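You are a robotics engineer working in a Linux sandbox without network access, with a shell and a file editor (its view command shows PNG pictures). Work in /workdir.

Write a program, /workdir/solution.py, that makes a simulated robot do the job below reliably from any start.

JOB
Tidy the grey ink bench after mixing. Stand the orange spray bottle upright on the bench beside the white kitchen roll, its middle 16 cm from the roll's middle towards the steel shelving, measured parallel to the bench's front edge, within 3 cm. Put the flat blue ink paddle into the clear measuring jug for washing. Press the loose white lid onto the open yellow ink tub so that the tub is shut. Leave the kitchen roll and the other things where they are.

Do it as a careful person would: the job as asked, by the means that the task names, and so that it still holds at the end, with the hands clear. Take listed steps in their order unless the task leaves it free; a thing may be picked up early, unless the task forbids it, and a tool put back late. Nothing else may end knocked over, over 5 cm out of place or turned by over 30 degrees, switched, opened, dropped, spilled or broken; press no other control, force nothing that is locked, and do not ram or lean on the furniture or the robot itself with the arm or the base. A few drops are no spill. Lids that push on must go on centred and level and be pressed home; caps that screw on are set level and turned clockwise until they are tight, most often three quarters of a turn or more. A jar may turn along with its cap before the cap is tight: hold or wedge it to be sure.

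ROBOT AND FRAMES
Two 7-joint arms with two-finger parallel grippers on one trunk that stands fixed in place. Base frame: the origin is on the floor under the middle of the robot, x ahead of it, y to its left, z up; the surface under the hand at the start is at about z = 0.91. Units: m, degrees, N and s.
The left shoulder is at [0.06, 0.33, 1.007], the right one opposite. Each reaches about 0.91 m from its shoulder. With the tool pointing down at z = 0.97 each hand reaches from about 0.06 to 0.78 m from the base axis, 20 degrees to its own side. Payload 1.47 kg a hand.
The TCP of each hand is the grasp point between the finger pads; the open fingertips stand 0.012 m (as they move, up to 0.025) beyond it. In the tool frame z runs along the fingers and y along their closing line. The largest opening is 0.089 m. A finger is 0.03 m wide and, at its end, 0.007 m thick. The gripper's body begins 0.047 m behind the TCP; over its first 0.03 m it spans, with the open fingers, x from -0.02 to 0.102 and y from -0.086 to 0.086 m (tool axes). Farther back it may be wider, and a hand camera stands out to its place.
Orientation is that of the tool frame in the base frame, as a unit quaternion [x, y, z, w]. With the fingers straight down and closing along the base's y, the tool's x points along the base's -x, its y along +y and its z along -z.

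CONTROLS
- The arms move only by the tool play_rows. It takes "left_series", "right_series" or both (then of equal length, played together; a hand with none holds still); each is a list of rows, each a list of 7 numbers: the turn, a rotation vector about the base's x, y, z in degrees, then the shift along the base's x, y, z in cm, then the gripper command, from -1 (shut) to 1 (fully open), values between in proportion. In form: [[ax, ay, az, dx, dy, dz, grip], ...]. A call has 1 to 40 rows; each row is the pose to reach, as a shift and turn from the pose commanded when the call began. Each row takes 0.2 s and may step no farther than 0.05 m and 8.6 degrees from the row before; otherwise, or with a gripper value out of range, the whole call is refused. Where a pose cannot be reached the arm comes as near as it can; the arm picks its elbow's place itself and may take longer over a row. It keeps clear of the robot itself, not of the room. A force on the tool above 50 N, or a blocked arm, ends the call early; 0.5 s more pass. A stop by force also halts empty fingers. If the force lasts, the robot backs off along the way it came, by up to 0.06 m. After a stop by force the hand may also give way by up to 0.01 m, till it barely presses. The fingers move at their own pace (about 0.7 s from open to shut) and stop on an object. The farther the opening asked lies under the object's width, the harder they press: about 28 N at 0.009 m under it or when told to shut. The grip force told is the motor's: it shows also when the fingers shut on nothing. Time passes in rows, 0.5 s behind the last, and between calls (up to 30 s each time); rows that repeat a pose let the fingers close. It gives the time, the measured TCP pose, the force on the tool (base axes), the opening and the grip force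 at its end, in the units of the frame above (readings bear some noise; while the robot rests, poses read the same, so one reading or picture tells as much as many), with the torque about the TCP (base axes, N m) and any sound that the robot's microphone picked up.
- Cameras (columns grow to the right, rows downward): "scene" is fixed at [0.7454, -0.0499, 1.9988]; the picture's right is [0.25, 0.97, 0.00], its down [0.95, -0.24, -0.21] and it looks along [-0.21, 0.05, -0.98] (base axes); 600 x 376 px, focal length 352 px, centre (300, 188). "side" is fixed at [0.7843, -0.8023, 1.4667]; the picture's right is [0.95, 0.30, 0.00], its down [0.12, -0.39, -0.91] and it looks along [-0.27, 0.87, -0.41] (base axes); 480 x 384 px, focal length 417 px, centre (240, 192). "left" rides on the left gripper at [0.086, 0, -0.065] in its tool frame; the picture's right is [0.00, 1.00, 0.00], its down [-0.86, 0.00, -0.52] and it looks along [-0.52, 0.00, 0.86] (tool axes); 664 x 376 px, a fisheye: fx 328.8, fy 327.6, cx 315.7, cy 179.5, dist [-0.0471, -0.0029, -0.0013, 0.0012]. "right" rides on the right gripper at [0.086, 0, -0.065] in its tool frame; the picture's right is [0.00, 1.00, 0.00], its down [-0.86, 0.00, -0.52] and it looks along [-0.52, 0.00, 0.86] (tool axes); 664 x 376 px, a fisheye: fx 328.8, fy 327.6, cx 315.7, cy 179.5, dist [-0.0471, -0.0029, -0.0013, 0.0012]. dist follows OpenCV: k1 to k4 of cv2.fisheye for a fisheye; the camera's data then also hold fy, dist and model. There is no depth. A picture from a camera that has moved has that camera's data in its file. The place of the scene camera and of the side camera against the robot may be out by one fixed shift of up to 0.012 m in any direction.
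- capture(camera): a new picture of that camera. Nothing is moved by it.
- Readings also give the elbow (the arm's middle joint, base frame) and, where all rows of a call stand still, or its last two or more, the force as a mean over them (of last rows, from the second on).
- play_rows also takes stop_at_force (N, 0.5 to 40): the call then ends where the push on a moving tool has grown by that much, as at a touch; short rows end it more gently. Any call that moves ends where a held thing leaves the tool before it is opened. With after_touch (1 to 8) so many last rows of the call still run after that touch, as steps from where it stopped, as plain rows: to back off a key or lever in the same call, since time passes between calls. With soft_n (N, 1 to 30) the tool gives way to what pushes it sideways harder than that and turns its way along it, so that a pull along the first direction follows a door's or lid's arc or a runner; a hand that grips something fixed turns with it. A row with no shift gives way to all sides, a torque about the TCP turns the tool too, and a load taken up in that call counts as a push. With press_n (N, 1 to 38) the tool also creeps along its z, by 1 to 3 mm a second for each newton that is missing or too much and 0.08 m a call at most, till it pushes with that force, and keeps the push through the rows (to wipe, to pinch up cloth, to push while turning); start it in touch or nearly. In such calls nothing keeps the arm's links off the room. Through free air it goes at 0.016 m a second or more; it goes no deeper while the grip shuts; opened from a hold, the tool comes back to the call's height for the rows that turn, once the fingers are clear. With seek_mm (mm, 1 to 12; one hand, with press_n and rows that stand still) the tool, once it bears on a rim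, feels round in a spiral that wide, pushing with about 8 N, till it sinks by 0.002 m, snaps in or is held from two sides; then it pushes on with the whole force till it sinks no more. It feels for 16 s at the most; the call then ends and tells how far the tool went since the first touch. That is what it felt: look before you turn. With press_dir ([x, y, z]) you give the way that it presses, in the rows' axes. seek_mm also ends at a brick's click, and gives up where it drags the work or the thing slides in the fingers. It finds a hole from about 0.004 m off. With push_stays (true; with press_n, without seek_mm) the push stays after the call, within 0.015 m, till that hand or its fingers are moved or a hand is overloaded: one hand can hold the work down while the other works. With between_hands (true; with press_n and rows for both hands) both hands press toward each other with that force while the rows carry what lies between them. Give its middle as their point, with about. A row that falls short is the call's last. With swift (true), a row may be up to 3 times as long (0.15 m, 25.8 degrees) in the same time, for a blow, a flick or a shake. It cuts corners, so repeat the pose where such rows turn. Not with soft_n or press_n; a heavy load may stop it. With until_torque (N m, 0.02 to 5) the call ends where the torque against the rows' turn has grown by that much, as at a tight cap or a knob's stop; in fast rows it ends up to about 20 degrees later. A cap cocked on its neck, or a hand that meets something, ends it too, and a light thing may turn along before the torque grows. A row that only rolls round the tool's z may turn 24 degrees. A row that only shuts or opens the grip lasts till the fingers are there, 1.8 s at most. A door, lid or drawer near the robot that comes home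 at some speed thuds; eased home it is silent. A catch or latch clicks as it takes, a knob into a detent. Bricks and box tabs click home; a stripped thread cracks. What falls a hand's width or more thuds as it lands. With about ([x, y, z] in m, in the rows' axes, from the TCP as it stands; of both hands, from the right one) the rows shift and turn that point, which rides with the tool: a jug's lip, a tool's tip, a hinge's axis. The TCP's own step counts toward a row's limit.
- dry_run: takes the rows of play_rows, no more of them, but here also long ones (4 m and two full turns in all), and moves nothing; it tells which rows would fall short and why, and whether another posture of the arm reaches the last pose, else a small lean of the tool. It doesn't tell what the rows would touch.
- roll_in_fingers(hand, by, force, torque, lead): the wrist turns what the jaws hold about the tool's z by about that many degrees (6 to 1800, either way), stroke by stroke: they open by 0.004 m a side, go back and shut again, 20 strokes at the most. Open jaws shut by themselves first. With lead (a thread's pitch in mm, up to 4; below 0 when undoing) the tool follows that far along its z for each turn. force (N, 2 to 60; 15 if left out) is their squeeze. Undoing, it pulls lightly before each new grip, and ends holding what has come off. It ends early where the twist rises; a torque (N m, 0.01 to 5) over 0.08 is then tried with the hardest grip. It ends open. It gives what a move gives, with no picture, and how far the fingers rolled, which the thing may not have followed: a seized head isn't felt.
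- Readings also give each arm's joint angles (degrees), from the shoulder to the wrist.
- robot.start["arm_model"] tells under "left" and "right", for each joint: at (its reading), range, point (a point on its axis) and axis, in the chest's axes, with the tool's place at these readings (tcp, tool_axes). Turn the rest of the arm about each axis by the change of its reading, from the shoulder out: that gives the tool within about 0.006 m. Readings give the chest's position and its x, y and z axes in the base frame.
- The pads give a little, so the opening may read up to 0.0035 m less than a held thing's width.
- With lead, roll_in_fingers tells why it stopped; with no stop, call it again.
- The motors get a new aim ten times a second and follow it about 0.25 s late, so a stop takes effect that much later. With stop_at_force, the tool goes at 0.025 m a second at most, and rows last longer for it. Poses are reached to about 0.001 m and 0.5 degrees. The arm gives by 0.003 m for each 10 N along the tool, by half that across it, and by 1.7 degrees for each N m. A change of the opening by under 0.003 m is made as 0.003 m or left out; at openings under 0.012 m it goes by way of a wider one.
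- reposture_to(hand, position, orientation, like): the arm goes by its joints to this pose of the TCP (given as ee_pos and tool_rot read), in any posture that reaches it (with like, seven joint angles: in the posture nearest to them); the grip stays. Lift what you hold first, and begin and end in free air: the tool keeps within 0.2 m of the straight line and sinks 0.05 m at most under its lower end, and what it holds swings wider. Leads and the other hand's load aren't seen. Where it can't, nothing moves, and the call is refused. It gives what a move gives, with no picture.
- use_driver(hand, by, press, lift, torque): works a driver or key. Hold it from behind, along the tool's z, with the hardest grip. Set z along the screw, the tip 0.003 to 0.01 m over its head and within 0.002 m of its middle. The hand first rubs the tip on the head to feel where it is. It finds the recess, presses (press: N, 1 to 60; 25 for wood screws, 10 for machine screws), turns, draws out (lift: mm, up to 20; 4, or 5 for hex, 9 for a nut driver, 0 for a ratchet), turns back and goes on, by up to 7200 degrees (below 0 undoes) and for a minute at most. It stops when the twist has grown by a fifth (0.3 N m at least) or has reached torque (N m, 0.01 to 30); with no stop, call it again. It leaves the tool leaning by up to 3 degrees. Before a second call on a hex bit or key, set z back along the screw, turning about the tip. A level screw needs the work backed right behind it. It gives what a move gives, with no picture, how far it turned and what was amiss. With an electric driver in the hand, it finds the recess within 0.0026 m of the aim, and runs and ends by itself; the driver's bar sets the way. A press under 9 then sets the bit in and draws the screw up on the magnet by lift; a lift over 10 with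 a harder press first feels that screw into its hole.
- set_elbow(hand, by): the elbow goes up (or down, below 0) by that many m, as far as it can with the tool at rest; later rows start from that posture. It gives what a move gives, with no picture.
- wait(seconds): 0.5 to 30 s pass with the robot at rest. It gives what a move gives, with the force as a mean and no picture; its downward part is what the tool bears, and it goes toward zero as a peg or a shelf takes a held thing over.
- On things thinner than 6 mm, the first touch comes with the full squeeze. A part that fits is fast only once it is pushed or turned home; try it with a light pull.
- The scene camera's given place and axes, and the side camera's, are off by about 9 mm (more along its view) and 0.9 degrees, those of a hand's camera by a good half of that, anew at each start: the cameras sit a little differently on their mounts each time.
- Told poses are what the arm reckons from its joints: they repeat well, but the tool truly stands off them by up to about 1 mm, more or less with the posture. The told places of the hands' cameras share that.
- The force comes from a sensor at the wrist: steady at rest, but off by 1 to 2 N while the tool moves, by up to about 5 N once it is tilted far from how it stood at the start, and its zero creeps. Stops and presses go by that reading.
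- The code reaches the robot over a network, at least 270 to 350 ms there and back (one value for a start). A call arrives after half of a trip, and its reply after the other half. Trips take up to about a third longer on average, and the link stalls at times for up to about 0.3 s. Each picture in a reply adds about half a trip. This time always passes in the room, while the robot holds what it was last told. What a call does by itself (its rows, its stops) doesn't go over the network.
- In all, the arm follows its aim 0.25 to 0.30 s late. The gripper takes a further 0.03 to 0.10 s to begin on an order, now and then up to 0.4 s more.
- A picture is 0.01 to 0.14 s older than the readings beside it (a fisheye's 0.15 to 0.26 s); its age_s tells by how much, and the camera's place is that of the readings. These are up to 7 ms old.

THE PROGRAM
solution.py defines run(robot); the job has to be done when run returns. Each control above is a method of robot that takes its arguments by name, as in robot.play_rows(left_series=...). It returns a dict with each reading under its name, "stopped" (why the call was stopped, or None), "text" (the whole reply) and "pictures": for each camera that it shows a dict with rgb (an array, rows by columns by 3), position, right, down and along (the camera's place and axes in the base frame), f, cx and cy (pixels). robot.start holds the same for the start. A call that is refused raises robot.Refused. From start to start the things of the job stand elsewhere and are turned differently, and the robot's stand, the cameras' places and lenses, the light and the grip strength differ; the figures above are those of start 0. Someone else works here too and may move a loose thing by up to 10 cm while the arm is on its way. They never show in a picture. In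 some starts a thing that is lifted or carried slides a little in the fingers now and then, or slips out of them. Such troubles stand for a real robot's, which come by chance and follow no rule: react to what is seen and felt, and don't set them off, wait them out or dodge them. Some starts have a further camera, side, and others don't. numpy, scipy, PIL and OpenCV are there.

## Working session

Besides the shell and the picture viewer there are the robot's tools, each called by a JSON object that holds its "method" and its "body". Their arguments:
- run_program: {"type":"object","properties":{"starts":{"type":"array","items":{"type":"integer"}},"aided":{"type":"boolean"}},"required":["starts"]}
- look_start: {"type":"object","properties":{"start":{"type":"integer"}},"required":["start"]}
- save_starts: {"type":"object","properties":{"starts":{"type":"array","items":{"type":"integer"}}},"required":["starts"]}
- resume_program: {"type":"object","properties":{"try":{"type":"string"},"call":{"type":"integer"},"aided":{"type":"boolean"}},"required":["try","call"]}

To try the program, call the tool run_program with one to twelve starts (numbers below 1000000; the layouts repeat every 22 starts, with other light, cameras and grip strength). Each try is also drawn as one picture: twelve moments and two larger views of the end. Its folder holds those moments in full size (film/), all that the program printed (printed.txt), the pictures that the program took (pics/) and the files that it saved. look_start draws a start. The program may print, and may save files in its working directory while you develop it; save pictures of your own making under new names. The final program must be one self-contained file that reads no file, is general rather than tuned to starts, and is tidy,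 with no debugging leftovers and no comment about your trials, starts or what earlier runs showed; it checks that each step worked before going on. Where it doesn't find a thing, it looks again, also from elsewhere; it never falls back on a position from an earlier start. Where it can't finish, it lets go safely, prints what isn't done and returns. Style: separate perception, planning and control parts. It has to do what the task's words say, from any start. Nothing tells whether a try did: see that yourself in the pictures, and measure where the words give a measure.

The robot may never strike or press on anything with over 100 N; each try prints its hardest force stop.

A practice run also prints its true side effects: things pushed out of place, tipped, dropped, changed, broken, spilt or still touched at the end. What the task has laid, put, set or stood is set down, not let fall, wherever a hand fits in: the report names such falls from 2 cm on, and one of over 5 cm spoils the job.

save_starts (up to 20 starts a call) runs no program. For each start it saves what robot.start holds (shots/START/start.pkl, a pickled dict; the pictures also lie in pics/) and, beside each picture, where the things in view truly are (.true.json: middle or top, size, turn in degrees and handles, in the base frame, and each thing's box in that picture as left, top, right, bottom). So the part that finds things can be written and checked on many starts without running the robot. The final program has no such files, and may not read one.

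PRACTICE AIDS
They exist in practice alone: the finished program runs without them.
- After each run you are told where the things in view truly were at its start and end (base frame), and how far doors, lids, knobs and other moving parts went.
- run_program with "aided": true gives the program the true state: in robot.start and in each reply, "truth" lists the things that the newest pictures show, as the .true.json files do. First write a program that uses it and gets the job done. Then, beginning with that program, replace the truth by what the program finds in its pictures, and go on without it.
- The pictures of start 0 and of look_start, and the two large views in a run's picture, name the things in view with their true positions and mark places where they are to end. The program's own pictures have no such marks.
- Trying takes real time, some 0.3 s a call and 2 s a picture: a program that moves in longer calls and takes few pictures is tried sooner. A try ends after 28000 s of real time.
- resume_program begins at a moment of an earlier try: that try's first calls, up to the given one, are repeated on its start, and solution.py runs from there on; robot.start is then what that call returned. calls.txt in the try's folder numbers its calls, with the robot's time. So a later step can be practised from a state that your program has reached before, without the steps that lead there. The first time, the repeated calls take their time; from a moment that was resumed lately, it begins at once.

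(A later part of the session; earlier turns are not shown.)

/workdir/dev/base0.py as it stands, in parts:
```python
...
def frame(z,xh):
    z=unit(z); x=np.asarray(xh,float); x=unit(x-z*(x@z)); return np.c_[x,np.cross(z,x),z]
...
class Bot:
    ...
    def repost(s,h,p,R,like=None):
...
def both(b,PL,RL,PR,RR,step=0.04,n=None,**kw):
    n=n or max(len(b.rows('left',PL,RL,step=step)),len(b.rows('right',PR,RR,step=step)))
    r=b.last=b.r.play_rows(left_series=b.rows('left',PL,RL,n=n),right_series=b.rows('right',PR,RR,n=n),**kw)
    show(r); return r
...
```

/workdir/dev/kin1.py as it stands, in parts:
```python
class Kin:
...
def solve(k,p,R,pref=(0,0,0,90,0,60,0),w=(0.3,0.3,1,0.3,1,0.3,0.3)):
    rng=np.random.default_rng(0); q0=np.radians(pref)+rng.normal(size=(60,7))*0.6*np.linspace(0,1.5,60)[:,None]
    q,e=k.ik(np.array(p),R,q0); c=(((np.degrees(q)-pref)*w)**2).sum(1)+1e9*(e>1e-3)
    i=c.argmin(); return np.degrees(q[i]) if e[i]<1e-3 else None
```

View /workdir/dev/a.png

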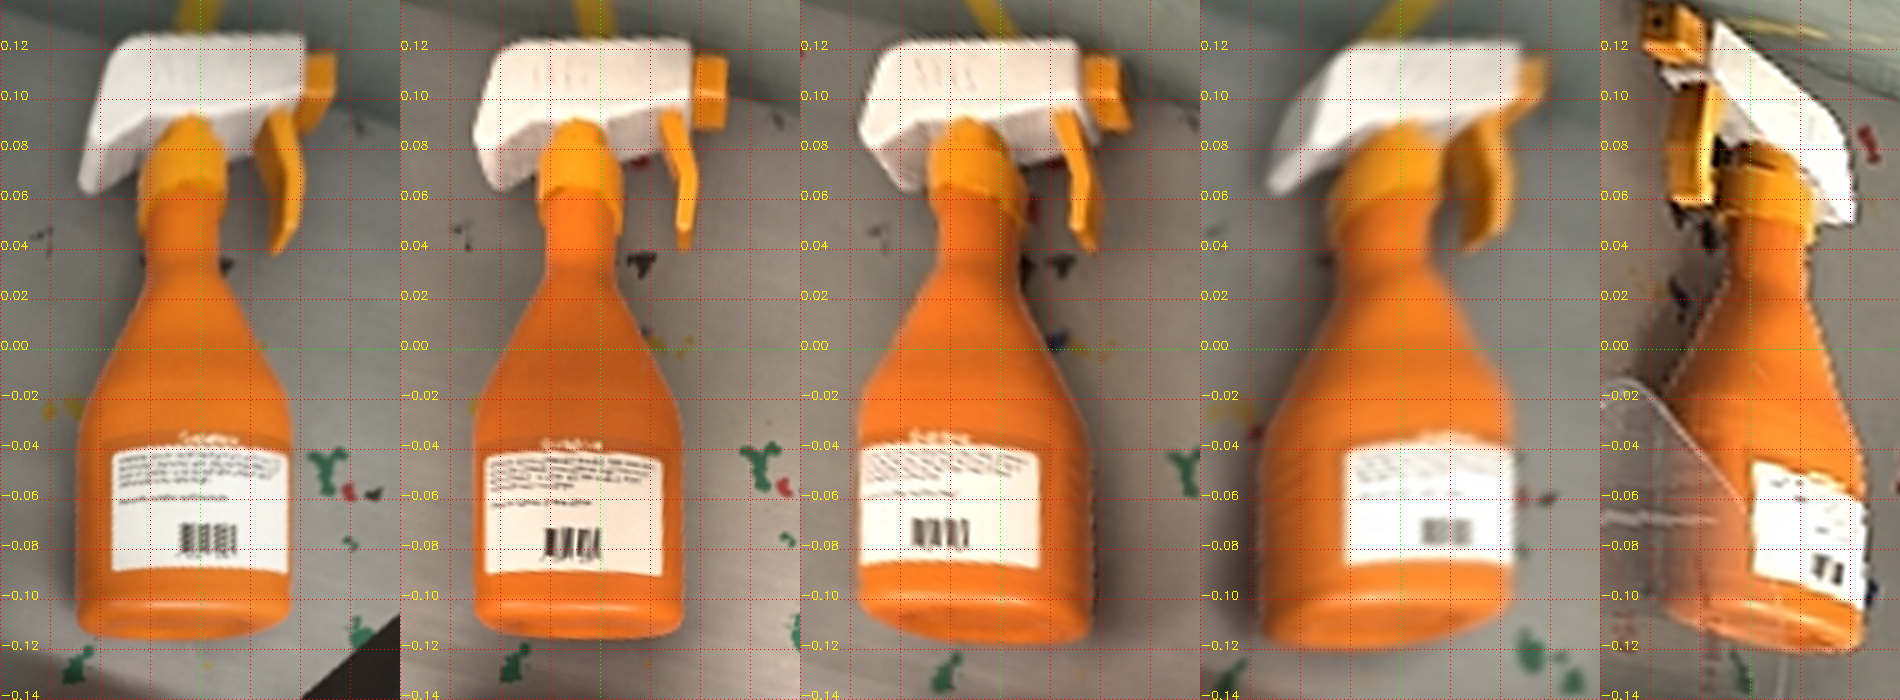

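View /workdir/dev/b.png

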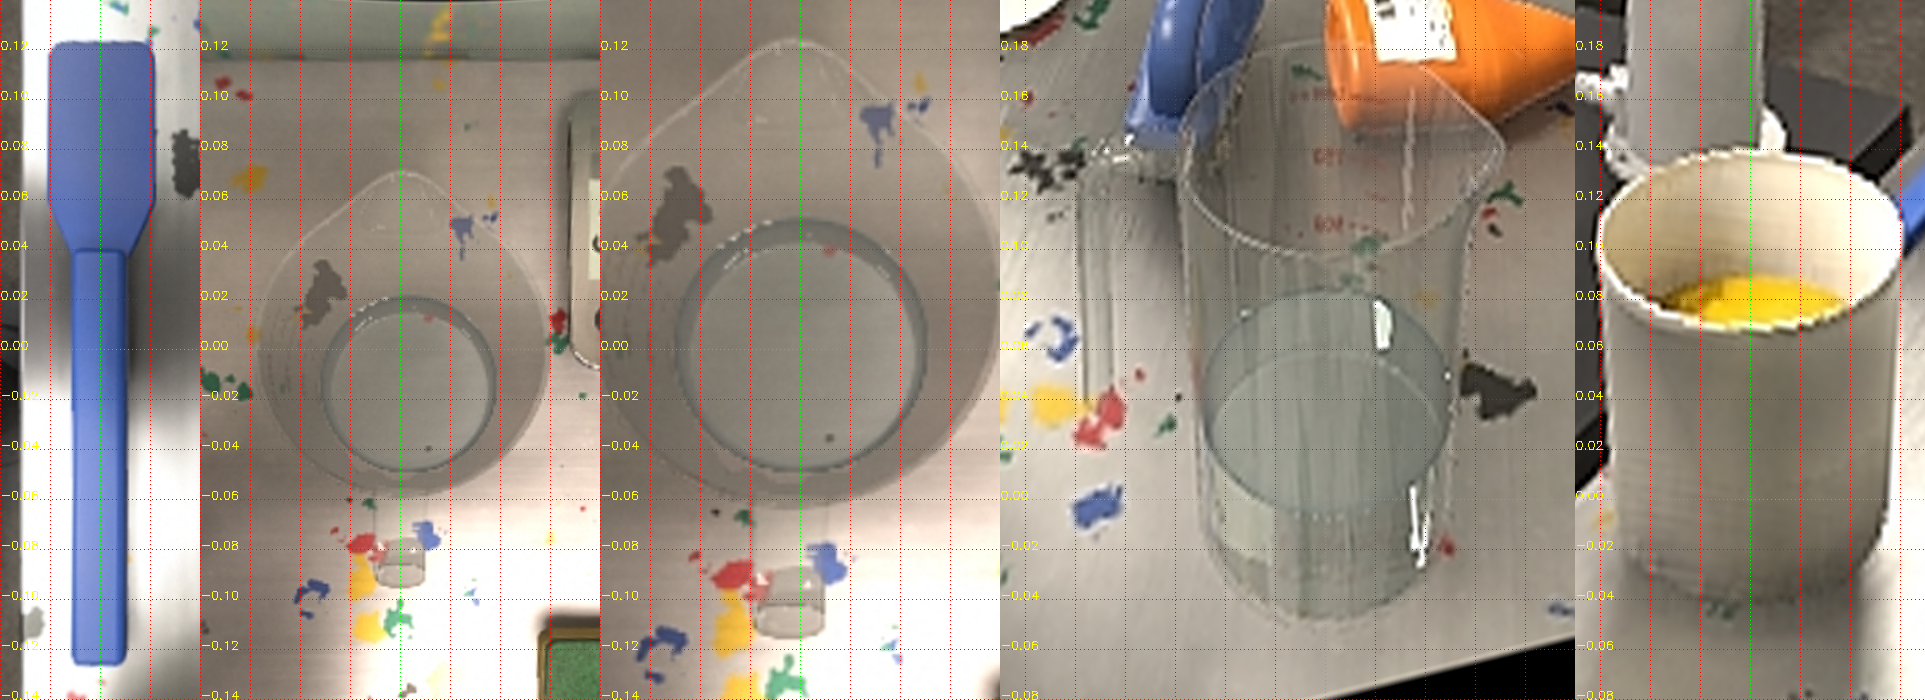

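```bash
cd /workdir; python3 - <<'E'
import pickle
for s in range(22):
    d=pickle.load(open(f'shots/{s}/start.pkl','rb')); print(s,d['left_tool_rot'],d['left_joint angles'],d['right_tool_rot'],d['right_joint angles'],d['chest position'])
E
cat > dev/e8.py <<'E'
def tilted(t,yaw=0):
    return Rot.from_euler('yz',[-t,yaw],degrees=True).as_matrix()@frame([0,0,-1],[1,0,0])
def run(robot):
    b=Bot(robot); d=robot.start
    K={h:Kin(d['arm_model'][h],np.array(d['chest position'])) for h in('left','right')}
    T={t['name']+str(t.get('centre',[0])[0] if t['name']=='mixing cup' else ''):t for t in d['truth']}
    def snap(c,tag):
        for t in b.snap(c,tag)['truth']: T[t['name']+str(t.get('centre',[0])[0] if t['name']=='mixing cup' else '')]=t
    for h,s in(('left',1),('right',-1)):
        p,R=[0.40,0.33*s,1.31],tilted(42)
        b.repost(h,p,R,like=solve(K[h],p,R))
    for c in('left','right','scene','side'): snap(c,'home')
    both(b,[0.62,0.36,1.31],tilted(35,15),[0.60,-0.10,1.31],tilted(48,20))
    for c in('left','right'): snap(c,'s2')
    both(b,[0.60,0.10,1.31],tilted(48,-20),[0.62,-0.34,1.31],tilted(35,-10))
    for c in('left','right'): snap(c,'s3')
    pickle.dump(dict(start=d,log=b.log,truth=T),open('survey.pkl','wb'))
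E
sed -i 's/print(.move.,/0 and print("move",/' dev/base0.py
cat dev/base0.py dev/kin1.py dev/e8.py > solution.py
```

```text
0 [0.0, 1.0, 0.0, 0.0] [35.2, -11.2, -1.9, 81.5, -0.4, 109.7, -146.9] [0.001, 1.0, -0.001, 0.001] [76.4, -25.7, -30.6, 89.1, -14.0, 112.8, -137.0] [-0.0, 0.0001, 1.0071]
1 [0.0, 1.0, 0.001, -0.001] [47.4, -14.5, -12.3, 84.3, -3.3, 109.9, -145.7] [-0.001, 1.0, 0.004, 0.002] [60.0, -14.5, -21.6, 83.4, -5.4, 109.7, -142.9] [0.0001, -0.0, 1.0071]
2 [0.001, 1.0, 0.001, -0.001] [44.5, -24.3, -4.7, 80.2, -2.3, 124.1, -141.2] [0.0, 1.0, -0.001, -0.001] [42.4, -12.1, 2.7, 82.4, 0.6, 109.8, -134.8] [-0.0001, -0.0001, 1.0071]
3 [0.0, 1.0, 0.0, 0.0] [71.3, -34.1, -25.7, 94.6, -15.7, 115.9, -137.4] [-0.001, 1.0, 0.0, 0.0] [41.4, -14.2, 2.6, 84.4, 0.7, 109.8, -135.9] [-0.0, 0.0001, 1.0067]
4 [0.0, 1.0, 0.0, 0.0] [68.2, -21.4, -26.6, 87.6, -10.1, 111.4, -140.5] [-0.001, 1.0, 0.0, 0.0] [62.8, -15.1, -23.5, 83.6, -6.3, 110.2, -142.2] [0.0001, 0.0001, 1.007]
5 [-0.001, 1.0, 0.0, 0.0] [46.5, -20.4, -5.2, 78.6, -2.1, 121.8, -139.4] [0.0, 1.0, -0.001, 0.0] [38.5, -15.6, 4.1, 85.7, 1.1, 109.9, -137.2] [-0.0, -0.0001, 1.007]
6 [0.0, 1.0, 0.001, -0.001] [52.9, -23.6, -8.9, 82.3, -4.1, 121.1, -137.4] [0.0, 1.0, 0.0, 0.001] [40.7, -10.5, 1.8, 70.8, 0.3, 119.6, -137.3] [-0.0, 0.0002, 1.0071]
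7 [0.001, 1.0, 0.0, 0.0] [36.5, -7.6, 6.2, 66.9, 1.0, 120.7, -136.9] [0.0, 1.0, 0.0, 0.0] [42.6, -15.0, -1.7, 72.8, -0.5, 122.1, -139.4] [-0.0001, 0.0002, 1.007]
8 [-0.001, 1.0, 0.0, 0.0] [39.1, -20.0, -1.4, 74.6, -0.6, 125.5, -142.6] [-0.001, 1.0, 0.0, 0.0] [41.5, -13.9, 2.6, 84.2, 0.7, 109.8, -135.8] [0.0001, 0.0001, 1.0069]
9 [-0.001, 1.0, 0.0, 0.001] [63.1, -19.5, -23.6, 87.0, -8.2, 110.8, -142.1] [0.0, 1.0, 0.0, 0.0] [63.8, -15.0, -24.2, 83.4, -6.5, 110.2, -142.0] [0.0, -0.0, 1.007]
10 [0.0, 1.0, 0.0, 0.0] [45.0, -14.4, -3.2, 72.4, -0.9, 122.0, -138.6] [0.0, 1.0, 0.0, 0.0] [36.7, -13.0, 3.9, 73.4, 1.0, 119.5, -139.1] [0.0001, -0.0, 1.0069]
11 [0.0, 1.0, 0.0, 0.0] [45.5, -23.5, -12.9, 91.5, -5.5, 111.4, -148.4] [0.0, 1.0, 0.0, 0.0] [40.0, -10.8, 1.6, 69.1, 0.4, 121.7, -138.2] [0.0001, -0.0001, 1.0071]
12 [0.0, 1.0, 0.0, 0.0] [46.6, -22.1, -5.3, 81.2, -2.3, 120.9, -139.5] [0.0, 1.0, 0.0, 0.0] [43.3, -3.1, 3.7, 64.9, 0.2, 118.2, -132.9] [0.0, 0.0, 1.007]
13 [0.0, 1.0, 0.0, 0.0] [51.5, -21.7, -8.1, 79.6, -3.5, 121.9, -137.9] [0.001, 1.0, 0.0, 0.0] [43.2, -3.2, 3.8, 65.1, 0.2, 118.0, -132.8] [-0.0001, -0.0001, 1.0069]
14 [0.0, 1.0, -0.002, 0.0] [59.5, -35.9, -20.0, 97.2, -12.8, 116.3, -142.7] [-0.001, 1.0, 0.0, 0.0] [33.0, 19.3, 4.0, 43.4, -1.5, 117.4, -144.0] [-0.0001, 0.0001, 1.0068]
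15 [0.0, 1.0, 0.0, 0.0] [64.4, -24.6, -23.9, 80.2, -11.5, 122.0, -143.7] [0.0, 1.0, 0.0, -0.001] [40.1, 4.6, 9.2, 50.1, -0.8, 125.3, -131.1] [-0.0, -0.0001, 1.0069]
16 [0.0, 1.0, 0.0, 0.0] [51.3, -22.7, -7.7, 84.1, -3.4, 118.4, -137.4] [-0.001, 1.0, 0.0, 0.0] [41.1, -10.3, 2.1, 72.2, 0.4, 118.1, -136.7] [-0.0001, 0.0001, 1.007]
17 [0.001, 1.0, 0.0, 0.0] [66.3, -25.0, -25.0, 90.3, -11.1, 112.2, -140.9] [0.0, 1.0, -0.001, -0.001] [46.2, -11.0, -10.6, 81.2, -2.2, 109.8, -144.9] [0.0001, 0.0, 1.007]
18 [0.0, 1.0, 0.0, 0.0] [63.8, -19.3, -24.5, 80.8, -8.9, 116.6, -143.5] [0.0, 1.0, 0.0, 0.0] [41.5, -9.6, 4.6, 79.9, 0.8, 109.7, -133.7] [0.0002, -0.0, 1.0071]
19 [0.001, 1.0, 0.0, -0.001] [46.6, -17.4, -5.6, 71.2, -2.0, 126.2, -140.0] [0.0, 1.0, 0.0, 0.0] [40.7, -11.8, 4.1, 82.1, 0.9, 109.7, -135.0] [0.0001, 0.0, 1.0071]
20 [-0.001, 1.0, 0.0, 0.001] [50.7, -18.5, -7.8, 73.2, -3.1, 125.1, -138.5] [-0.001, 1.0, 0.0, 0.0] [58.0, -12.8, -20.0, 82.1, -4.6, 109.8, -143.1] [-0.0001, 0.0002, 1.007]
21 [-0.001, 1.0, -0.001, -0.001] [68.6, -37.2, -23.7, 96.5, -15.7, 117.4, -138.0] [0.0, 1.0, 0.0, 0.0] [41.0, -3.7, 8.4, 73.6, 0.6, 110.0, -130.4] [0.0, 0.0001, 1.0072]
```

{"method": "run_program", "body": {"starts": [0,1,2,3,4,5,6,7,8,9,10], "aided": true}}

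```text
start 0: the program ran to its end; ended at 18 s after 12 calls; force stops 0; side effects: none; picture: runs/010_start0/film.png
truly, at the start (base frame, m): small spray bottle middle [0.826, -0.002, 0.932], turned 105.0 degrees; ink bench worktop top [0.638, 0.05, 0.91], turned -90.0 degrees; blue ink paddle middle [0.363, 0.08, 0.916], turned 90.0 degrees; measuring jug middle [0.717, -0.242, 0.982], turned 179.0 degrees; yellow ink tub middle [0.391, -0.145, 0.964], turned -159.0 degrees; yellow ink tub lid middle [0.478, 0.07, 0.915], turned 90.0 degrees; sponge middle [0.55, -0.37, 0.926]; scrubbing brush middle [0.637, -0.014, 0.952], turned 89.0 degrees; mixing cup middle [0.45, -0.5, 0.955], turned 90.0 degrees; kitchen roll middle [0.652, 0.391, 1.025], turned 90.0 degrees
truly, at the end (base frame, m): small spray bottle middle [0.826, -0.002, 0.932], turned 105.0 degrees; ink bench worktop top [0.638, 0.05, 0.91], turned -90.0 degrees; blue ink paddle middle [0.363, 0.08, 0.916], turned 90.0 degrees; measuring jug middle [0.717, -0.242, 0.982], turned 179.0 degrees; yellow ink tub middle [0.391, -0.145, 0.964], turned -159.0 degrees; scrubbing brush middle [0.637, -0.014, 0.952], turned 89.0 degrees; sponge middle [0.55, -0.37, 0.926]; mixing cup middle [0.6, -0.5, 0.955], turned 90.0 degrees; kitchen roll middle [0.652, 0.391, 1.025], turned 90.0 degrees; yellow ink tub lid middle [0.478, 0.07, 0.915], turned 90.0 degrees; kitchen scale tare button middle [0.775, -0.364, 0.929], slid to -0.0 (shut 0.0, open 0.002); mixing cup middle [0.45, -0.5, 0.955], turned 90.0 degrees
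truly, parts that move: kitchen scale tare button slides from 0 (shut) to 2 (open) mm: -0 at the start, -0 to -0 on the way, -0 at the end
repost left [0.4  0.33 1.31] err [ 0.3  0.6 -0.1] None [-0.2, -46.0, 0.0, 115.2, 0.2, 68.8, -0.1] 3.9
repost right [ 0.4  -0.33  1.31] err [-0.5 -0.3  0. ] None [0.6, -46.1, -0.4, 115.3, -0.2, 68.8, 0.1] 7.6
  t 12.9 L [0.619, 0.36, 1.3106] [-0.4, 0.4, 0.2] R [0.6002, -0.1006, 1.3111] [0.3, 0.7, 0.0] None {}
  t 17.0 L [0.6005, 0.1003, 1.3099] [0.3, 0.0, -0.3] R [0.6196, -0.3397, 1.3099] [0.1, 0.6, -0.1] None {}

start 1: the program ran to its end; ended at 19 s after 12 calls; force stops 0; side effects: none; picture: runs/010_start1/film.png
truly, at the start (base frame, m): small spray bottle middle [0.867, 0.133, 0.932], turned 91.0 degrees; ink bench worktop top [0.688, 0.05, 0.91], turned -90.0 degrees; blue ink paddle middle [0.435, 0.203, 0.916], turned 90.0 degrees; measuring jug middle [0.885, -0.122, 0.982], turned -101.0 degrees; yellow ink tub middle [0.5, -0.159, 0.964], turned -59.0 degrees; yellow ink tub lid middle [0.55, 0.193, 0.915], turned 90.0 degrees
truly, at the end (base frame, m): small spray bottle middle [0.867, 0.133, 0.932], turned 91.0 degrees; ink bench worktop top [0.688, 0.05, 0.91], turned -90.0 degrees; blue ink paddle middle [0.435, 0.203, 0.916], turned 90.0 degrees; measuring jug middle [0.885, -0.122, 0.982], turned -101.0 degrees; yellow ink tub middle [0.5, -0.159, 0.964], turned -59.0 degrees; scrubbing brush middle [0.709, 0.11, 0.952], turned 89.0 degrees; sponge middle [0.6, -0.37, 0.926]; mixing cup middle [0.65, -0.5, 0.955], turned 90.0 degrees; yellow ink tub lid middle [0.55, 0.193, 0.915], turned 90.0 degrees; mixing cup middle [0.5, -0.5, 0.955], turned 90.0 degrees; kitchen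 scale tare button middle [0.825, -0.364, 0.929], slid to -0.0 (shut 0.0, open 0.002)
truly, parts that move: kitchen scale tare button slides from 0 (shut) to 2 (open) mm: -0 at the start, -0 to -0 on the way, -0 at the end
repost left [0.4  0.33 1.31] err [-0.1  0.   0.2] None [-0.7, -46.1, 0.3, 115.3, 0.4, 68.6, -0.5] 3.8
repost right [ 0.4  -0.33  1.31] err [ 0.4 -0.1 -0.2] None [0.6, -45.9, -0.2, 115.1, -0.5, 68.9, 0.4] 7.7
  t 13.3 L [0.62, 0.3602, 1.3094] [0.0, -0.2, 0.0] R [0.5994, -0.1013, 1.3108] [-0.5, 0.7, 0.1] None {}
  t 17.5 L [0.6002, 0.1005, 1.3102] [-0.1, 0.6, 0.0] R [0.6211, -0.3374, 1.3088] [-0.5, 0.2, -0.1] None {}

start 2: the program ran to its end; ended at 19 s after 12 calls; force stops 0; side effects: none; picture: runs/010_start2/film.png
truly, at the start (base frame, m): small spray bottle middle [0.767, 0.215, 0.932], turned 91.0 degrees; ink bench worktop top [0.588, 0.1, 0.91], turned -90.0 degrees; blue ink paddle middle [0.335, 0.285, 0.916], turned 90.0 degrees; measuring jug middle [0.544, -0.081, 0.982], turned -50.0 degrees; yellow ink tub middle [0.365, -0.076, 0.964], turned 89.0 degrees; yellow ink tub lid middle [0.45, 0.275, 0.915], turned 90.0 degrees; sponge middle [0.5, -0.32, 0.926]
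truly, at the end (base frame, m): small spray bottle middle [0.767, 0.215, 0.932], turned 91.0 degrees; ink bench worktop top [0.588, 0.1, 0.91], turned -90.0 degrees; blue ink paddle middle [0.335, 0.285, 0.916], turned 90.0 degrees; measuring jug middle [0.544, -0.081, 0.982], turned -50.0 degrees; yellow ink tub middle [0.365, -0.076, 0.964], turned 89.0 degrees; kitchen roll middle [0.598, 0.518, 1.025], turned 90.0 degrees; scrubbing brush middle [0.609, 0.192, 0.952], turned 89.0 degrees; yellow ink tub lid middle [0.45, 0.275, 0.915], turned 90.0 degrees; sponge middle [0.5, -0.32, 0.926]; mixing cup middle [0.55, -0.45, 0.955], turned 90.0 degrees; kitchen scale tare button middle [0.725, -0.314, 0.929], slid to -0.0 (shut 0.0, open 0.002); mixing cup middle [0.4, -0.45, 0.955], turned 90.0 degrees
truly, parts that move: kitchen scale tare button slides from 0 (shut) to 2 (open) mm: -0 at the start, -0 to -0 on the way, -0 at the end
repost left [0.4  0.33 1.31] err [-0.2  0.6  0. ] None [-77.9, -25.5, 34.7, 77.5, -139.7, -87.1, 150.0] 6.6
repost right [ 0.4  -0.33  1.31] err [-0.2 -0.4 -0.4] None [0.1, -46.1, -0.1, 115.4, -0.1, 68.6, -0.1] 10.3
  t 15.4 L [0.5108, 0.3447, 1.3086] [0.1, 0.5, -0.1] R [0.5251, -0.1864, 1.311] [-0.4, -0.4, 0.1] None {'left hand out of reach, approached as far as the arm can': 'row 5 (row 5: joint 6, 7 at its end (1 is at the shoulder); short by 0.027 m and 2.0 degrees)'}
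  t 18.4 L [0.5269, 0.2981, 1.307] [0.1, 0.6, 0.1] R [0.5524, -0.2293, 1.31] [-0.2, 0.0, 0.2] None {'left hand out of reach, approached as far as the arm can': 'row 2 (row 2: joint 6, 7 at its end (1 is at the shoulder); short by 0.025 m and 3.0 degrees)'}

start 3: the program ran to its end; ended at 18 s after 12 calls; force stops 0; side effects: none; picture: runs/010_start3/film.png
truly, at the start (base frame, m): small spray bottle middle [0.817, 0.127, 0.932], turned 91.0 degrees; ink bench worktop top [0.638, 0.05, 0.91], turned -90.0 degrees; blue ink paddle middle [0.385, 0.197, 0.916], turned 90.0 degrees; measuring jug middle [0.622, -0.2, 0.982], turned 168.0 degrees; yellow ink tub middle [0.531, 0.041, 0.964], turned -92.0 degrees; yellow ink tub lid middle [0.5, 0.187, 0.915], turned 90.0 degrees
truly, at the end (base frame, m): small spray bottle middle [0.817, 0.127, 0.932], turned 91.0 degrees; ink bench worktop top [0.638, 0.05, 0.91], turned -90.0 degrees; blue ink paddle middle [0.385, 0.197, 0.916], turned 90.0 degrees; measuring jug middle [0.622, -0.2, 0.982], turned 168.0 degrees; yellow ink tub middle [0.531, 0.041, 0.964], turned -92.0 degrees; scrubbing brush middle [0.659, 0.104, 0.952], turned 89.0 degrees; sponge middle [0.55, -0.37, 0.926]; mixing cup middle [0.6, -0.5, 0.955], turned 90.0 degrees; kitchen scale tare button middle [0.775, -0.364, 0.929], slid to -0.0 (shut 0.0, open 0.002); yellow ink tub lid middle [0.5, 0.187, 0.915], turned 90.0 degrees; mixing cup middle [0.45, -0.5, 0.955], turned 90.0 degrees
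truly, parts that move: kitchen scale tare button slides from 0 (shut) to 2 (open) mm: -0 at the start, -0 to -0 on the way, -0 at the end
repost left [0.4  0.33 1.31] err [ 0.2 -0.1  0.3] None [0.7, -45.9, -0.3, 115.1, -0.4, 68.9, 0.4] 3.6
repost right [ 0.4  -0.33  1.31] err [ 0.2 -0.4 -0.5] None [-0.1, -46.0, 0.0, 115.2, 0.1, 68.8, 0.1] 7.3
  t 12.4 L [0.6185, 0.3598, 1.3109] [0.5, -0.1, -0.2] R [0.5988, -0.1001, 1.3115] [-0.2, 0.1, -0.6] None {}
  t 16.4 L [0.6013, 0.1009, 1.3088] [0.7, 0.1, -0.6] R [0.6213, -0.3392, 1.3084] [-0.1, 0.2, 0.6] None {}

start 4: the program ran to its end; ended at 18 s after 12 calls; force stops 0; side effects: none; picture: runs/010_start4/film.png
truly, at the start (base frame, m): small spray bottle middle [0.726, 0.045, 1.003], turned 56.0 degrees; ink bench worktop top [0.538, 0.05, 0.91], turned -90.0 degrees; blue ink paddle middle [0.285, 0.131, 0.916], turned 90.0 degrees; measuring jug middle [0.73, -0.032, 0.982], turned -156.0 degrees; yellow ink tub middle [0.413, -0.124, 0.964], turned -25.0 degrees; yellow ink tub lid middle [0.4, 0.121, 0.915], turned 90.0 degrees; kitchen roll middle [0.528, 0.404, 1.025], turned 90.0 degrees; scrubbing brush middle [0.554, 0.037, 0.952], turned 92.0 degrees; sponge middle [0.45, -0.37, 0.926]
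truly, at the end (base frame, m): small spray bottle middle [0.726, 0.045, 1.003], turned 56.0 degrees; ink bench worktop top [0.538, 0.05, 0.91], turned -90.0 degrees; blue ink paddle middle [0.285, 0.131, 0.916], turned 90.0 degrees; measuring jug middle [0.73, -0.032, 0.982], turned -156.0 degrees; yellow ink tub middle [0.413, -0.124, 0.964], turned -25.0 degrees; small spray bottle trigger middle [0.769, 0.019, 1.058], turned to -0.0 degrees (shut 0.0, open 20.0); scrubbing brush middle [0.554, 0.037, 0.952], turned 92.0 degrees; kitchen scale tare button middle [0.675, -0.364, 0.929], slid to -0.0 (shut 0.0, open 0.002); mixing cup middle [0.5, -0.5, 0.955], turned 90.0 degrees; kitchen scale middle [0.73, -0.45, 0.919], turned -180.0 degrees; sponge middle [0.45, -0.37, 0.926]; kitchen roll middle [0.528, 0.404, 1.025], turned 90.0 degrees; yellow ink tub lid middle [0.4, 0.121, 0.915], turned 90.0 degrees
truly, parts that move: small spray bottle trigger turns from 0 (shut) to 20 (open) degrees: -0 at the start, -0 to -0 on the way, -0 at the end; kitchen scale tare button slides from 0 (shut) to 2 (open) mm: -0 at the start, -0 to -0 on the way, -0 at the end
repost left [0.4  0.33 1.31] err [-0.3  0.4  0.6] None [0.4, -46.0, -0.2, 115.2, -0.2, 68.8, 0.2] 3.7
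repost right [ 0.4  -0.33  1.31] err [0.1 0.3 0.1] None [-0.1, -46.0, 0.1, 115.1, 0.1, 68.8, 0.0] 7.6
  t 12.9 L [0.62, 0.3594, 1.3105] [0.0, -0.3, 0.1] R [0.5997, -0.1011, 1.3107] [-0.3, 0.0, -0.1] None {}
  t 17.0 L [0.6004, 0.1002, 1.3091] [0.1, 0.0, 0.3] R [0.6198, -0.3386, 1.3096] [-0.2, 0.1, -0.1] None {}

start 5: the program ran to its end; ended at 20 s after 12 calls; force stops 0; side effects: none; picture: runs/010_start5/film.png
truly, at the start (base frame, m): small spray bottle middle [0.767, 0.163, 0.932], turned 91.0 degrees; ink bench worktop top [0.588, 0.1, 0.91], turned -90.0 degrees; blue ink paddle middle [0.34, 0.253, 0.916], turned 95.0 degrees; measuring jug middle [0.631, -0.103, 0.982], turned -70.0 degrees; yellow ink tub middle [0.389, -0.09, 0.964], turned -125.0 degrees; yellow ink tub lid middle [0.45, 0.223, 0.915], turned 90.0 degrees; sponge middle [0.5, -0.32, 0.926]
truly, at the end (base frame, m): small spray bottle middle [0.767, 0.163, 0.932], turned 91.0 degrees; ink bench worktop top [0.588, 0.1, 0.91], turned -90.0 degrees; blue ink paddle middle [0.34, 0.253, 0.916], turned 95.0 degrees; measuring jug middle [0.631, -0.103, 0.982], turned -70.0 degrees; yellow ink tub middle [0.389, -0.09, 0.964], turned -125.0 degrees; kitchen roll middle [0.577, 0.488, 1.025], turned 90.0 degrees; sponge middle [0.5, -0.32, 0.926]; scrubbing brush middle [0.609, 0.139, 0.952], turned 89.0 degrees; yellow ink tub lid middle [0.45, 0.223, 0.915], turned 90.0 degrees; mixing cup middle [0.55, -0.45, 0.955], turned 90.0 degrees; kitchen scale tare button middle [0.725, -0.314, 0.929], slid to -0.0 (shut 0.0, open 0.002); mixing cup middle [0.4, -0.45, 0.955], turned 90.0 degrees
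truly, parts that move: kitchen scale tare button slides from 0 (shut) to 2 (open) mm: -0 at the start, -0 to -0 on the way, -0 at the end
repost left [0.4  0.33 1.31] err [ 0.   0.3 -0.3] None [-64.3, -21.5, 31.5, 76.2, -148.8, -83.6, 156.6] 6.8
repost right [ 0.4  -0.33  1.31] err [-0.3 -0.1  0.3] None [0.1, -45.9, 0.0, 115.0, -0.2, 69.0, 0.2] 10.7
  t 16.1 L [0.5101, 0.345, 1.3087] [-0.2, 0.3, -0.2] R [0.5253, -0.1865, 1.3099] [0.0, 0.0, 0.2] None {'left hand out of reach, approached as far as the arm can': 'row 5 (row 5: joint 6, 7 at its end (1 is at the shoulder); short by 0.027 m and 2.0 degrees)'}
  t 19.2 L [0.5268, 0.2994, 1.3078] [-0.2, -0.1, 0.0] R [0.5523, -0.2288, 1.31] [0.1, 0.1, 0.1] None {'left hand out of reach, approached as far as the arm can': 'row 2 (row 2: joint 6, 7 at its end (1 is at the shoulder); short by 0.025 m and 3.0 degrees)'}

start 6: the program ran to its end; ended at 21 s after 12 calls; force stops 0; side effects: none; picture: runs/010_start6/film.png
truly, at the start (base frame, m): small spray bottle middle [0.767, 0.121, 0.932], turned 91.0 degrees; ink bench worktop top [0.588, 0.05, 0.91], turned -90.0 degrees; blue ink paddle middle [0.335, 0.191, 0.916], turned 90.0 degrees; measuring jug middle [0.569, -0.103, 0.982], turned 97.0 degrees; yellow ink tub middle [0.371, -0.089, 0.964], turned 86.0 degrees; yellow ink tub lid middle [0.45, 0.181, 0.915], turned 90.0 degrees
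truly, at the end (base frame, m): small spray bottle middle [0.767, 0.121, 0.932], turned 91.0 degrees; ink bench worktop top [0.588, 0.05, 0.91], turned -90.0 degrees; blue ink paddle middle [0.335, 0.191, 0.916], turned 90.0 degrees; measuring jug middle [0.569, -0.103, 0.982], turned 97.0 degrees; yellow ink tub middle [0.371, -0.089, 0.964], turned 86.0 degrees; kitchen roll middle [0.593, 0.467, 1.025], turned 90.0 degrees; yellow ink tub lid middle [0.45, 0.181, 0.915], turned 90.0 degrees; sponge middle [0.5, -0.37, 0.926]; scrubbing brush middle [0.609, 0.098, 0.952], turned 89.0 degrees
repost left [0.4  0.33 1.31] err [ 0.   0.1 -0.2] None [-76.6, -25.2, 34.2, 77.7, -140.2, -86.6, 150.3] 6.5
repost right [ 0.4  -0.33  1.31] err [-0.1 -0.3  0. ] None [-76.7, -24.9, 34.5, 77.3, -140.5, -86.8, 150.4] 14.1
  t 18.3 L [0.5094, 0.3451, 1.3087] [0.1, -0.5, 1.2] R [0.5257, -0.1859, 1.3093] [0.5, 0.4, -0.3] None {'left hand out of reach, approached as far as the arm can': 'row 5 (row 5: joint 6, 7 at its end (1 is at the shoulder); short by 0.028 m and 2.0 degrees)'}
  t 20.4 L [0.5256, 0.2983, 1.308] [0.4, -0.6, 1.4] R [0.5365, -0.2105, 1.3102] [0.4, 0.3, -0.3] None {'left hand out of reach, approached as far as the arm can': 'row 2 (row 2: joint 6, 7 at its end (1 is at the shoulder); short by 0.025 m and 3.0 degrees)', 'right hand out of reach, approached as far as the arm can': 'row 2 (row 2: joint 6 at its end (1 is at the shoulder); short by 0.025 m and 4.0 degrees)'}

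start 7: the program ran to its end; ended at 24 s after 12 calls; force stops 0; side effects: none; picture: runs/010_start7/film.png
truly, at the start (base frame, m): small spray bottle middle [0.767, 0.024, 0.932], turned 91.0 degrees; ink bench worktop top [0.588, 0.0, 0.91], turned -90.0 degrees; blue ink paddle middle [0.335, 0.094, 0.916], turned 90.0 degrees; measuring jug middle [0.821, -0.274, 0.982], turned 136.0 degrees; yellow ink tub middle [0.405, -0.223, 0.964], turned 172.0 degrees; yellow ink tub lid middle [0.45, 0.084, 0.915], turned 90.0 degrees
truly, at the end (base frame, m): small spray bottle middle [0.767, 0.024, 0.932], turned 91.0 degrees; ink bench worktop top [0.588, 0.0, 0.91], turned -90.0 degrees; blue ink paddle middle [0.335, 0.094, 0.916], turned 90.0 degrees; measuring jug middle [0.821, -0.274, 0.982], turned 136.0 degrees; yellow ink tub middle [0.405, -0.223, 0.964], turned 172.0 degrees; kitchen roll middle [0.597, 0.367, 1.025], turned 90.0 degrees; scrubbing brush middle [0.609, 0.0, 0.952], turned 89.0 degrees; sponge middle [0.5, -0.42, 0.926]
repost left [0.4  0.33 1.31] err [-0.5  0.1  0.3] None [-76.9, -25.2, 34.5, 77.4, -140.3, -86.9, 150.4] 6.9
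repost right [ 0.4  -0.33  1.31] err [ 0.4  0.1 -0.2] None [-78.7, -25.9, 34.8, 77.9, -138.9, -87.2, 149.6] 14.3
  t 19.5 L [0.5105, 0.3447, 1.3086] [-0.2, -1.6, -0.2] R [0.5246, -0.187, 1.3108] [1.1, 0.2, -0.2] None {'left hand out of reach, approached as far as the arm can': 'row 5 (row 5: joint 6, 7 at its end (1 is at the shoulder); short by 0.027 m and 2.0 degrees)'}
  t 22.8 L [0.5267, 0.299, 1.3079] [-0.3, -1.7, -0.5] R [0.5372, -0.2092, 1.3101] [1.2, 0.3, -0.3] None {'left hand out of reach, approached as far as the arm can': 'row 2 (row 2: joint 6, 7 at its end (1 is at the shoulder); short by 0.025 m and 3.0 degrees)', 'right hand out of reach, approached as far as the arm can': 'row 2 (row 2: joint 6 at its end (1 is at the shoulder); short by 0.026 m and 4.0 degrees)'}

start 8: the program ran to its end; ended at 18 s after 12 calls; force stops 0; side effects: none; picture: runs/010_start8/film.png
truly, at the start (base frame, m): small spray bottle middle [0.767, 0.135, 0.932], turned 91.0 degrees; ink bench worktop top [0.588, 0.05, 0.91], turned -90.0 degrees; blue ink paddle middle [0.334, 0.265, 0.916], turned 83.0 degrees; measuring jug middle [0.818, -0.021, 0.982], turned -34.0 degrees; yellow ink tub middle [0.356, -0.02, 0.964], turned 56.0 degrees; yellow ink tub lid middle [0.45, 0.195, 0.915], turned 90.0 degrees
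truly, at the end (base frame, m): small spray bottle middle [0.767, 0.135, 0.932], turned 91.0 degrees; ink bench worktop top [0.588, 0.05, 0.91], turned -90.0 degrees; blue ink paddle middle [0.334, 0.265, 0.916], turned 83.0 degrees; measuring jug middle [0.818, -0.021, 0.982], turned -34.0 degrees; yellow ink tub middle [0.356, -0.02, 0.964], turned 56.0 degrees; kitchen roll middle [0.6, 0.44, 1.025], turned 90.0 degrees; yellow ink tub lid middle [0.45, 0.195, 0.915], turned 90.0 degrees; sponge middle [0.5, -0.37, 0.926]; scrubbing brush middle [0.609, 0.112, 0.952], turned 89.0 degrees; kitchen scale tare button middle [0.725, -0.364, 0.929], slid to -0.0 (shut 0.0, open 0.002); mixing cup middle [0.55, -0.5, 0.955], turned 90.0 degrees
truly, parts that move: kitchen scale tare button slides from 0 (shut) to 2 (open) mm: -0 at the start, -0 to -0 on the way, -0 at the end
repost left [0.4  0.33 1.31] err [ 0.   0.1 -0.4] None [-76.8, -25.4, 34.2, 77.8, -140.0, -86.6, 150.1] 6.8
repost right [ 0.4  -0.33  1.31] err [ 0.2 -0.5 -0.3] None [-0.5, -45.9, 0.2, 115.2, 0.2, 68.8, -0.1] 10.6
  t 15.0 L [0.5088, 0.3451, 1.3094] [0.1, 0.2, 0.6] R [0.5253, -0.1857, 1.3113] [-0.1, -0.2, 0.8] None {'left hand out of reach, approached as far as the arm can': 'row 5 (row 5: joint 6, 7 at its end (1 is at the shoulder); short by 0.028 m and 2.0 degrees)'}
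  t 17.3 L [0.5294, 0.2862, 1.3093] [0.5, 0.2, 0.2] R [0.5517, -0.23, 1.3101] [0.0, -0.4, 0.4] None {'left hand out of reach, approached as far as the arm can': 'row 2 (row 2: joint 6, 7 at its end (1 is at the shoulder); short by 0.014 m and 1.0 degrees)'}

start 9: the program ran to its end; ended at 18 s after 12 calls; force stops 0; side effects: none; picture: runs/010_start9/film.png
truly, at the start (base frame, m): small spray bottle middle [0.867, 0.077, 0.932], turned 91.0 degrees; ink bench worktop top [0.688, 0.05, 0.91], turned -90.0 degrees; blue ink paddle middle [0.52, 0.365, 0.916], turned -81.0 degrees; measuring jug middle [0.709, -0.194, 0.982], turned -42.0 degrees; yellow ink tub middle [0.482, -0.14, 0.964], turned -15.0 degrees; yellow ink tub lid middle [0.55, 0.137, 0.915], turned 90.0 degrees
truly, at the end (base frame, m): small spray bottle middle [0.867, 0.077, 0.932], turned 91.0 degrees; ink bench worktop top [0.688, 0.05, 0.91], turned -90.0 degrees; blue ink paddle middle [0.52, 0.365, 0.916], turned -81.0 degrees; measuring jug middle [0.709, -0.194, 0.982], turned -42.0 degrees; yellow ink tub middle [0.482, -0.14, 0.964], turned -15.0 degrees; scrubbing brush middle [0.709, 0.054, 0.952], turned 89.0 degrees; sponge middle [0.6, -0.37, 0.926]; mixing cup middle [0.65, -0.5, 0.955], turned 90.0 degrees; yellow ink tub lid middle [0.55, 0.137, 0.915], turned 90.0 degrees; mixing cup middle [0.5, -0.5, 0.955], turned 90.0 degrees; kitchen roll middle [0.676, 0.411, 1.025], turned 90.0 degrees; kitchen scale tare button middle [0.825, -0.364, 0.929], slid to -0.0 (shut 0.0, open 0.002)
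truly, parts that move: kitchen scale tare button slides from 0 (shut) to 2 (open) mm: -0 at the start, -0 to -0 on the way, -0 at the end
repost left [0.4  0.33 1.31] err [ 0.  -1.  -0.4] None [0.3, -46.1, 0.0, 115.3, -0.5, 68.7, 0.5] 3.7
repost right [ 0.4  -0.33  1.31] err [-0.3 -0.5  0.6] None [-0.4, -46.0, 0.2, 115.2, 0.2, 68.8, 0.0] 7.5
  t 12.8 L [0.6204, 0.3605, 1.3099] [0.1, -0.3, 0.0] R [0.5995, -0.1003, 1.3105] [0.2, 0.1, -0.3] None {}
  t 16.9 L [0.5999, 0.1008, 1.3105] [0.2, -0.5, 0.5] R [0.6204, -0.3386, 1.3094] [-0.1, 0.0, -0.3] None {}

start 10: the program ran to its end; ended at 24 s after 12 calls; force stops 0; side effects: none; picture: runs/010_start10/film.png
truly, at the start (base frame, m): small spray bottle middle [0.816, -0.053, 0.932], turned 81.0 degrees; ink bench worktop top [0.638, 0.05, 0.91], turned -90.0 degrees; blue ink paddle middle [0.373, 0.245, 0.916], turned -77.0 degrees; measuring jug middle [0.82, -0.182, 0.982], turned 60.0 degrees; yellow ink tub middle [0.47, -0.11, 0.964], turned 90.0 degrees; yellow ink tub lid middle [0.5, 0.02, 0.915], turned 90.0 degrees
truly, at the end (base frame, m): small spray bottle middle [0.816, -0.053, 0.932], turned 81.0 degrees; ink bench worktop top [0.638, 0.05, 0.91], turned -90.0 degrees; blue ink paddle middle [0.373, 0.245, 0.916], turned -77.0 degrees; measuring jug middle [0.82, -0.182, 0.982], turned 60.0 degrees; yellow ink tub middle [0.47, -0.11, 0.964], turned 90.0 degrees; kitchen roll middle [0.63, 0.295, 1.025], turned 90.0 degrees; scrubbing brush middle [0.659, -0.064, 0.952], turned 89.0 degrees; sponge middle [0.55, -0.37, 0.926]
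repost left [0.4  0.33 1.31] err [-0.3 -0.2  0.2] None [-77.4, -25.4, 34.5, 77.5, -139.8, -87.0, 150.1] 7.3
repost right [ 0.4  -0.33  1.31] err [-0.1 -0.2  0.4] None [-78.7, -25.7, 34.8, 77.5, -139.0, -87.4, 149.5] 15.0
  t 19.8 L [0.5105, 0.3453, 1.3089] [0.0, -0.2, 0.2] R [0.5246, -0.187, 1.3105] [0.0, -0.3, 0.1] None {'left hand out of reach, approached as far as the arm can': 'row 5 (row 5: joint 6, 7 at its end (1 is at the shoulder); short by 0.027 m and 2.0 degrees)'}
  t 22.6 L [0.5278, 0.2945, 1.3094] [-0.2, -0.1, 0.3] R [0.5369, -0.2091, 1.3103] [0.1, -0.3, 0.0] None {'left hand out of reach, approached as far as the arm can': 'row 2 (row 2: joint 6, 7 at its end (1 is at the shoulder); short by 0.021 m and 2.0 degrees)', 'right hand out of reach, approached as far as the arm can': 'row 2 (row 2: joint 6 at its end (1 is at the shoulder); short by 0.026 m and 4.0 degrees)'}
```

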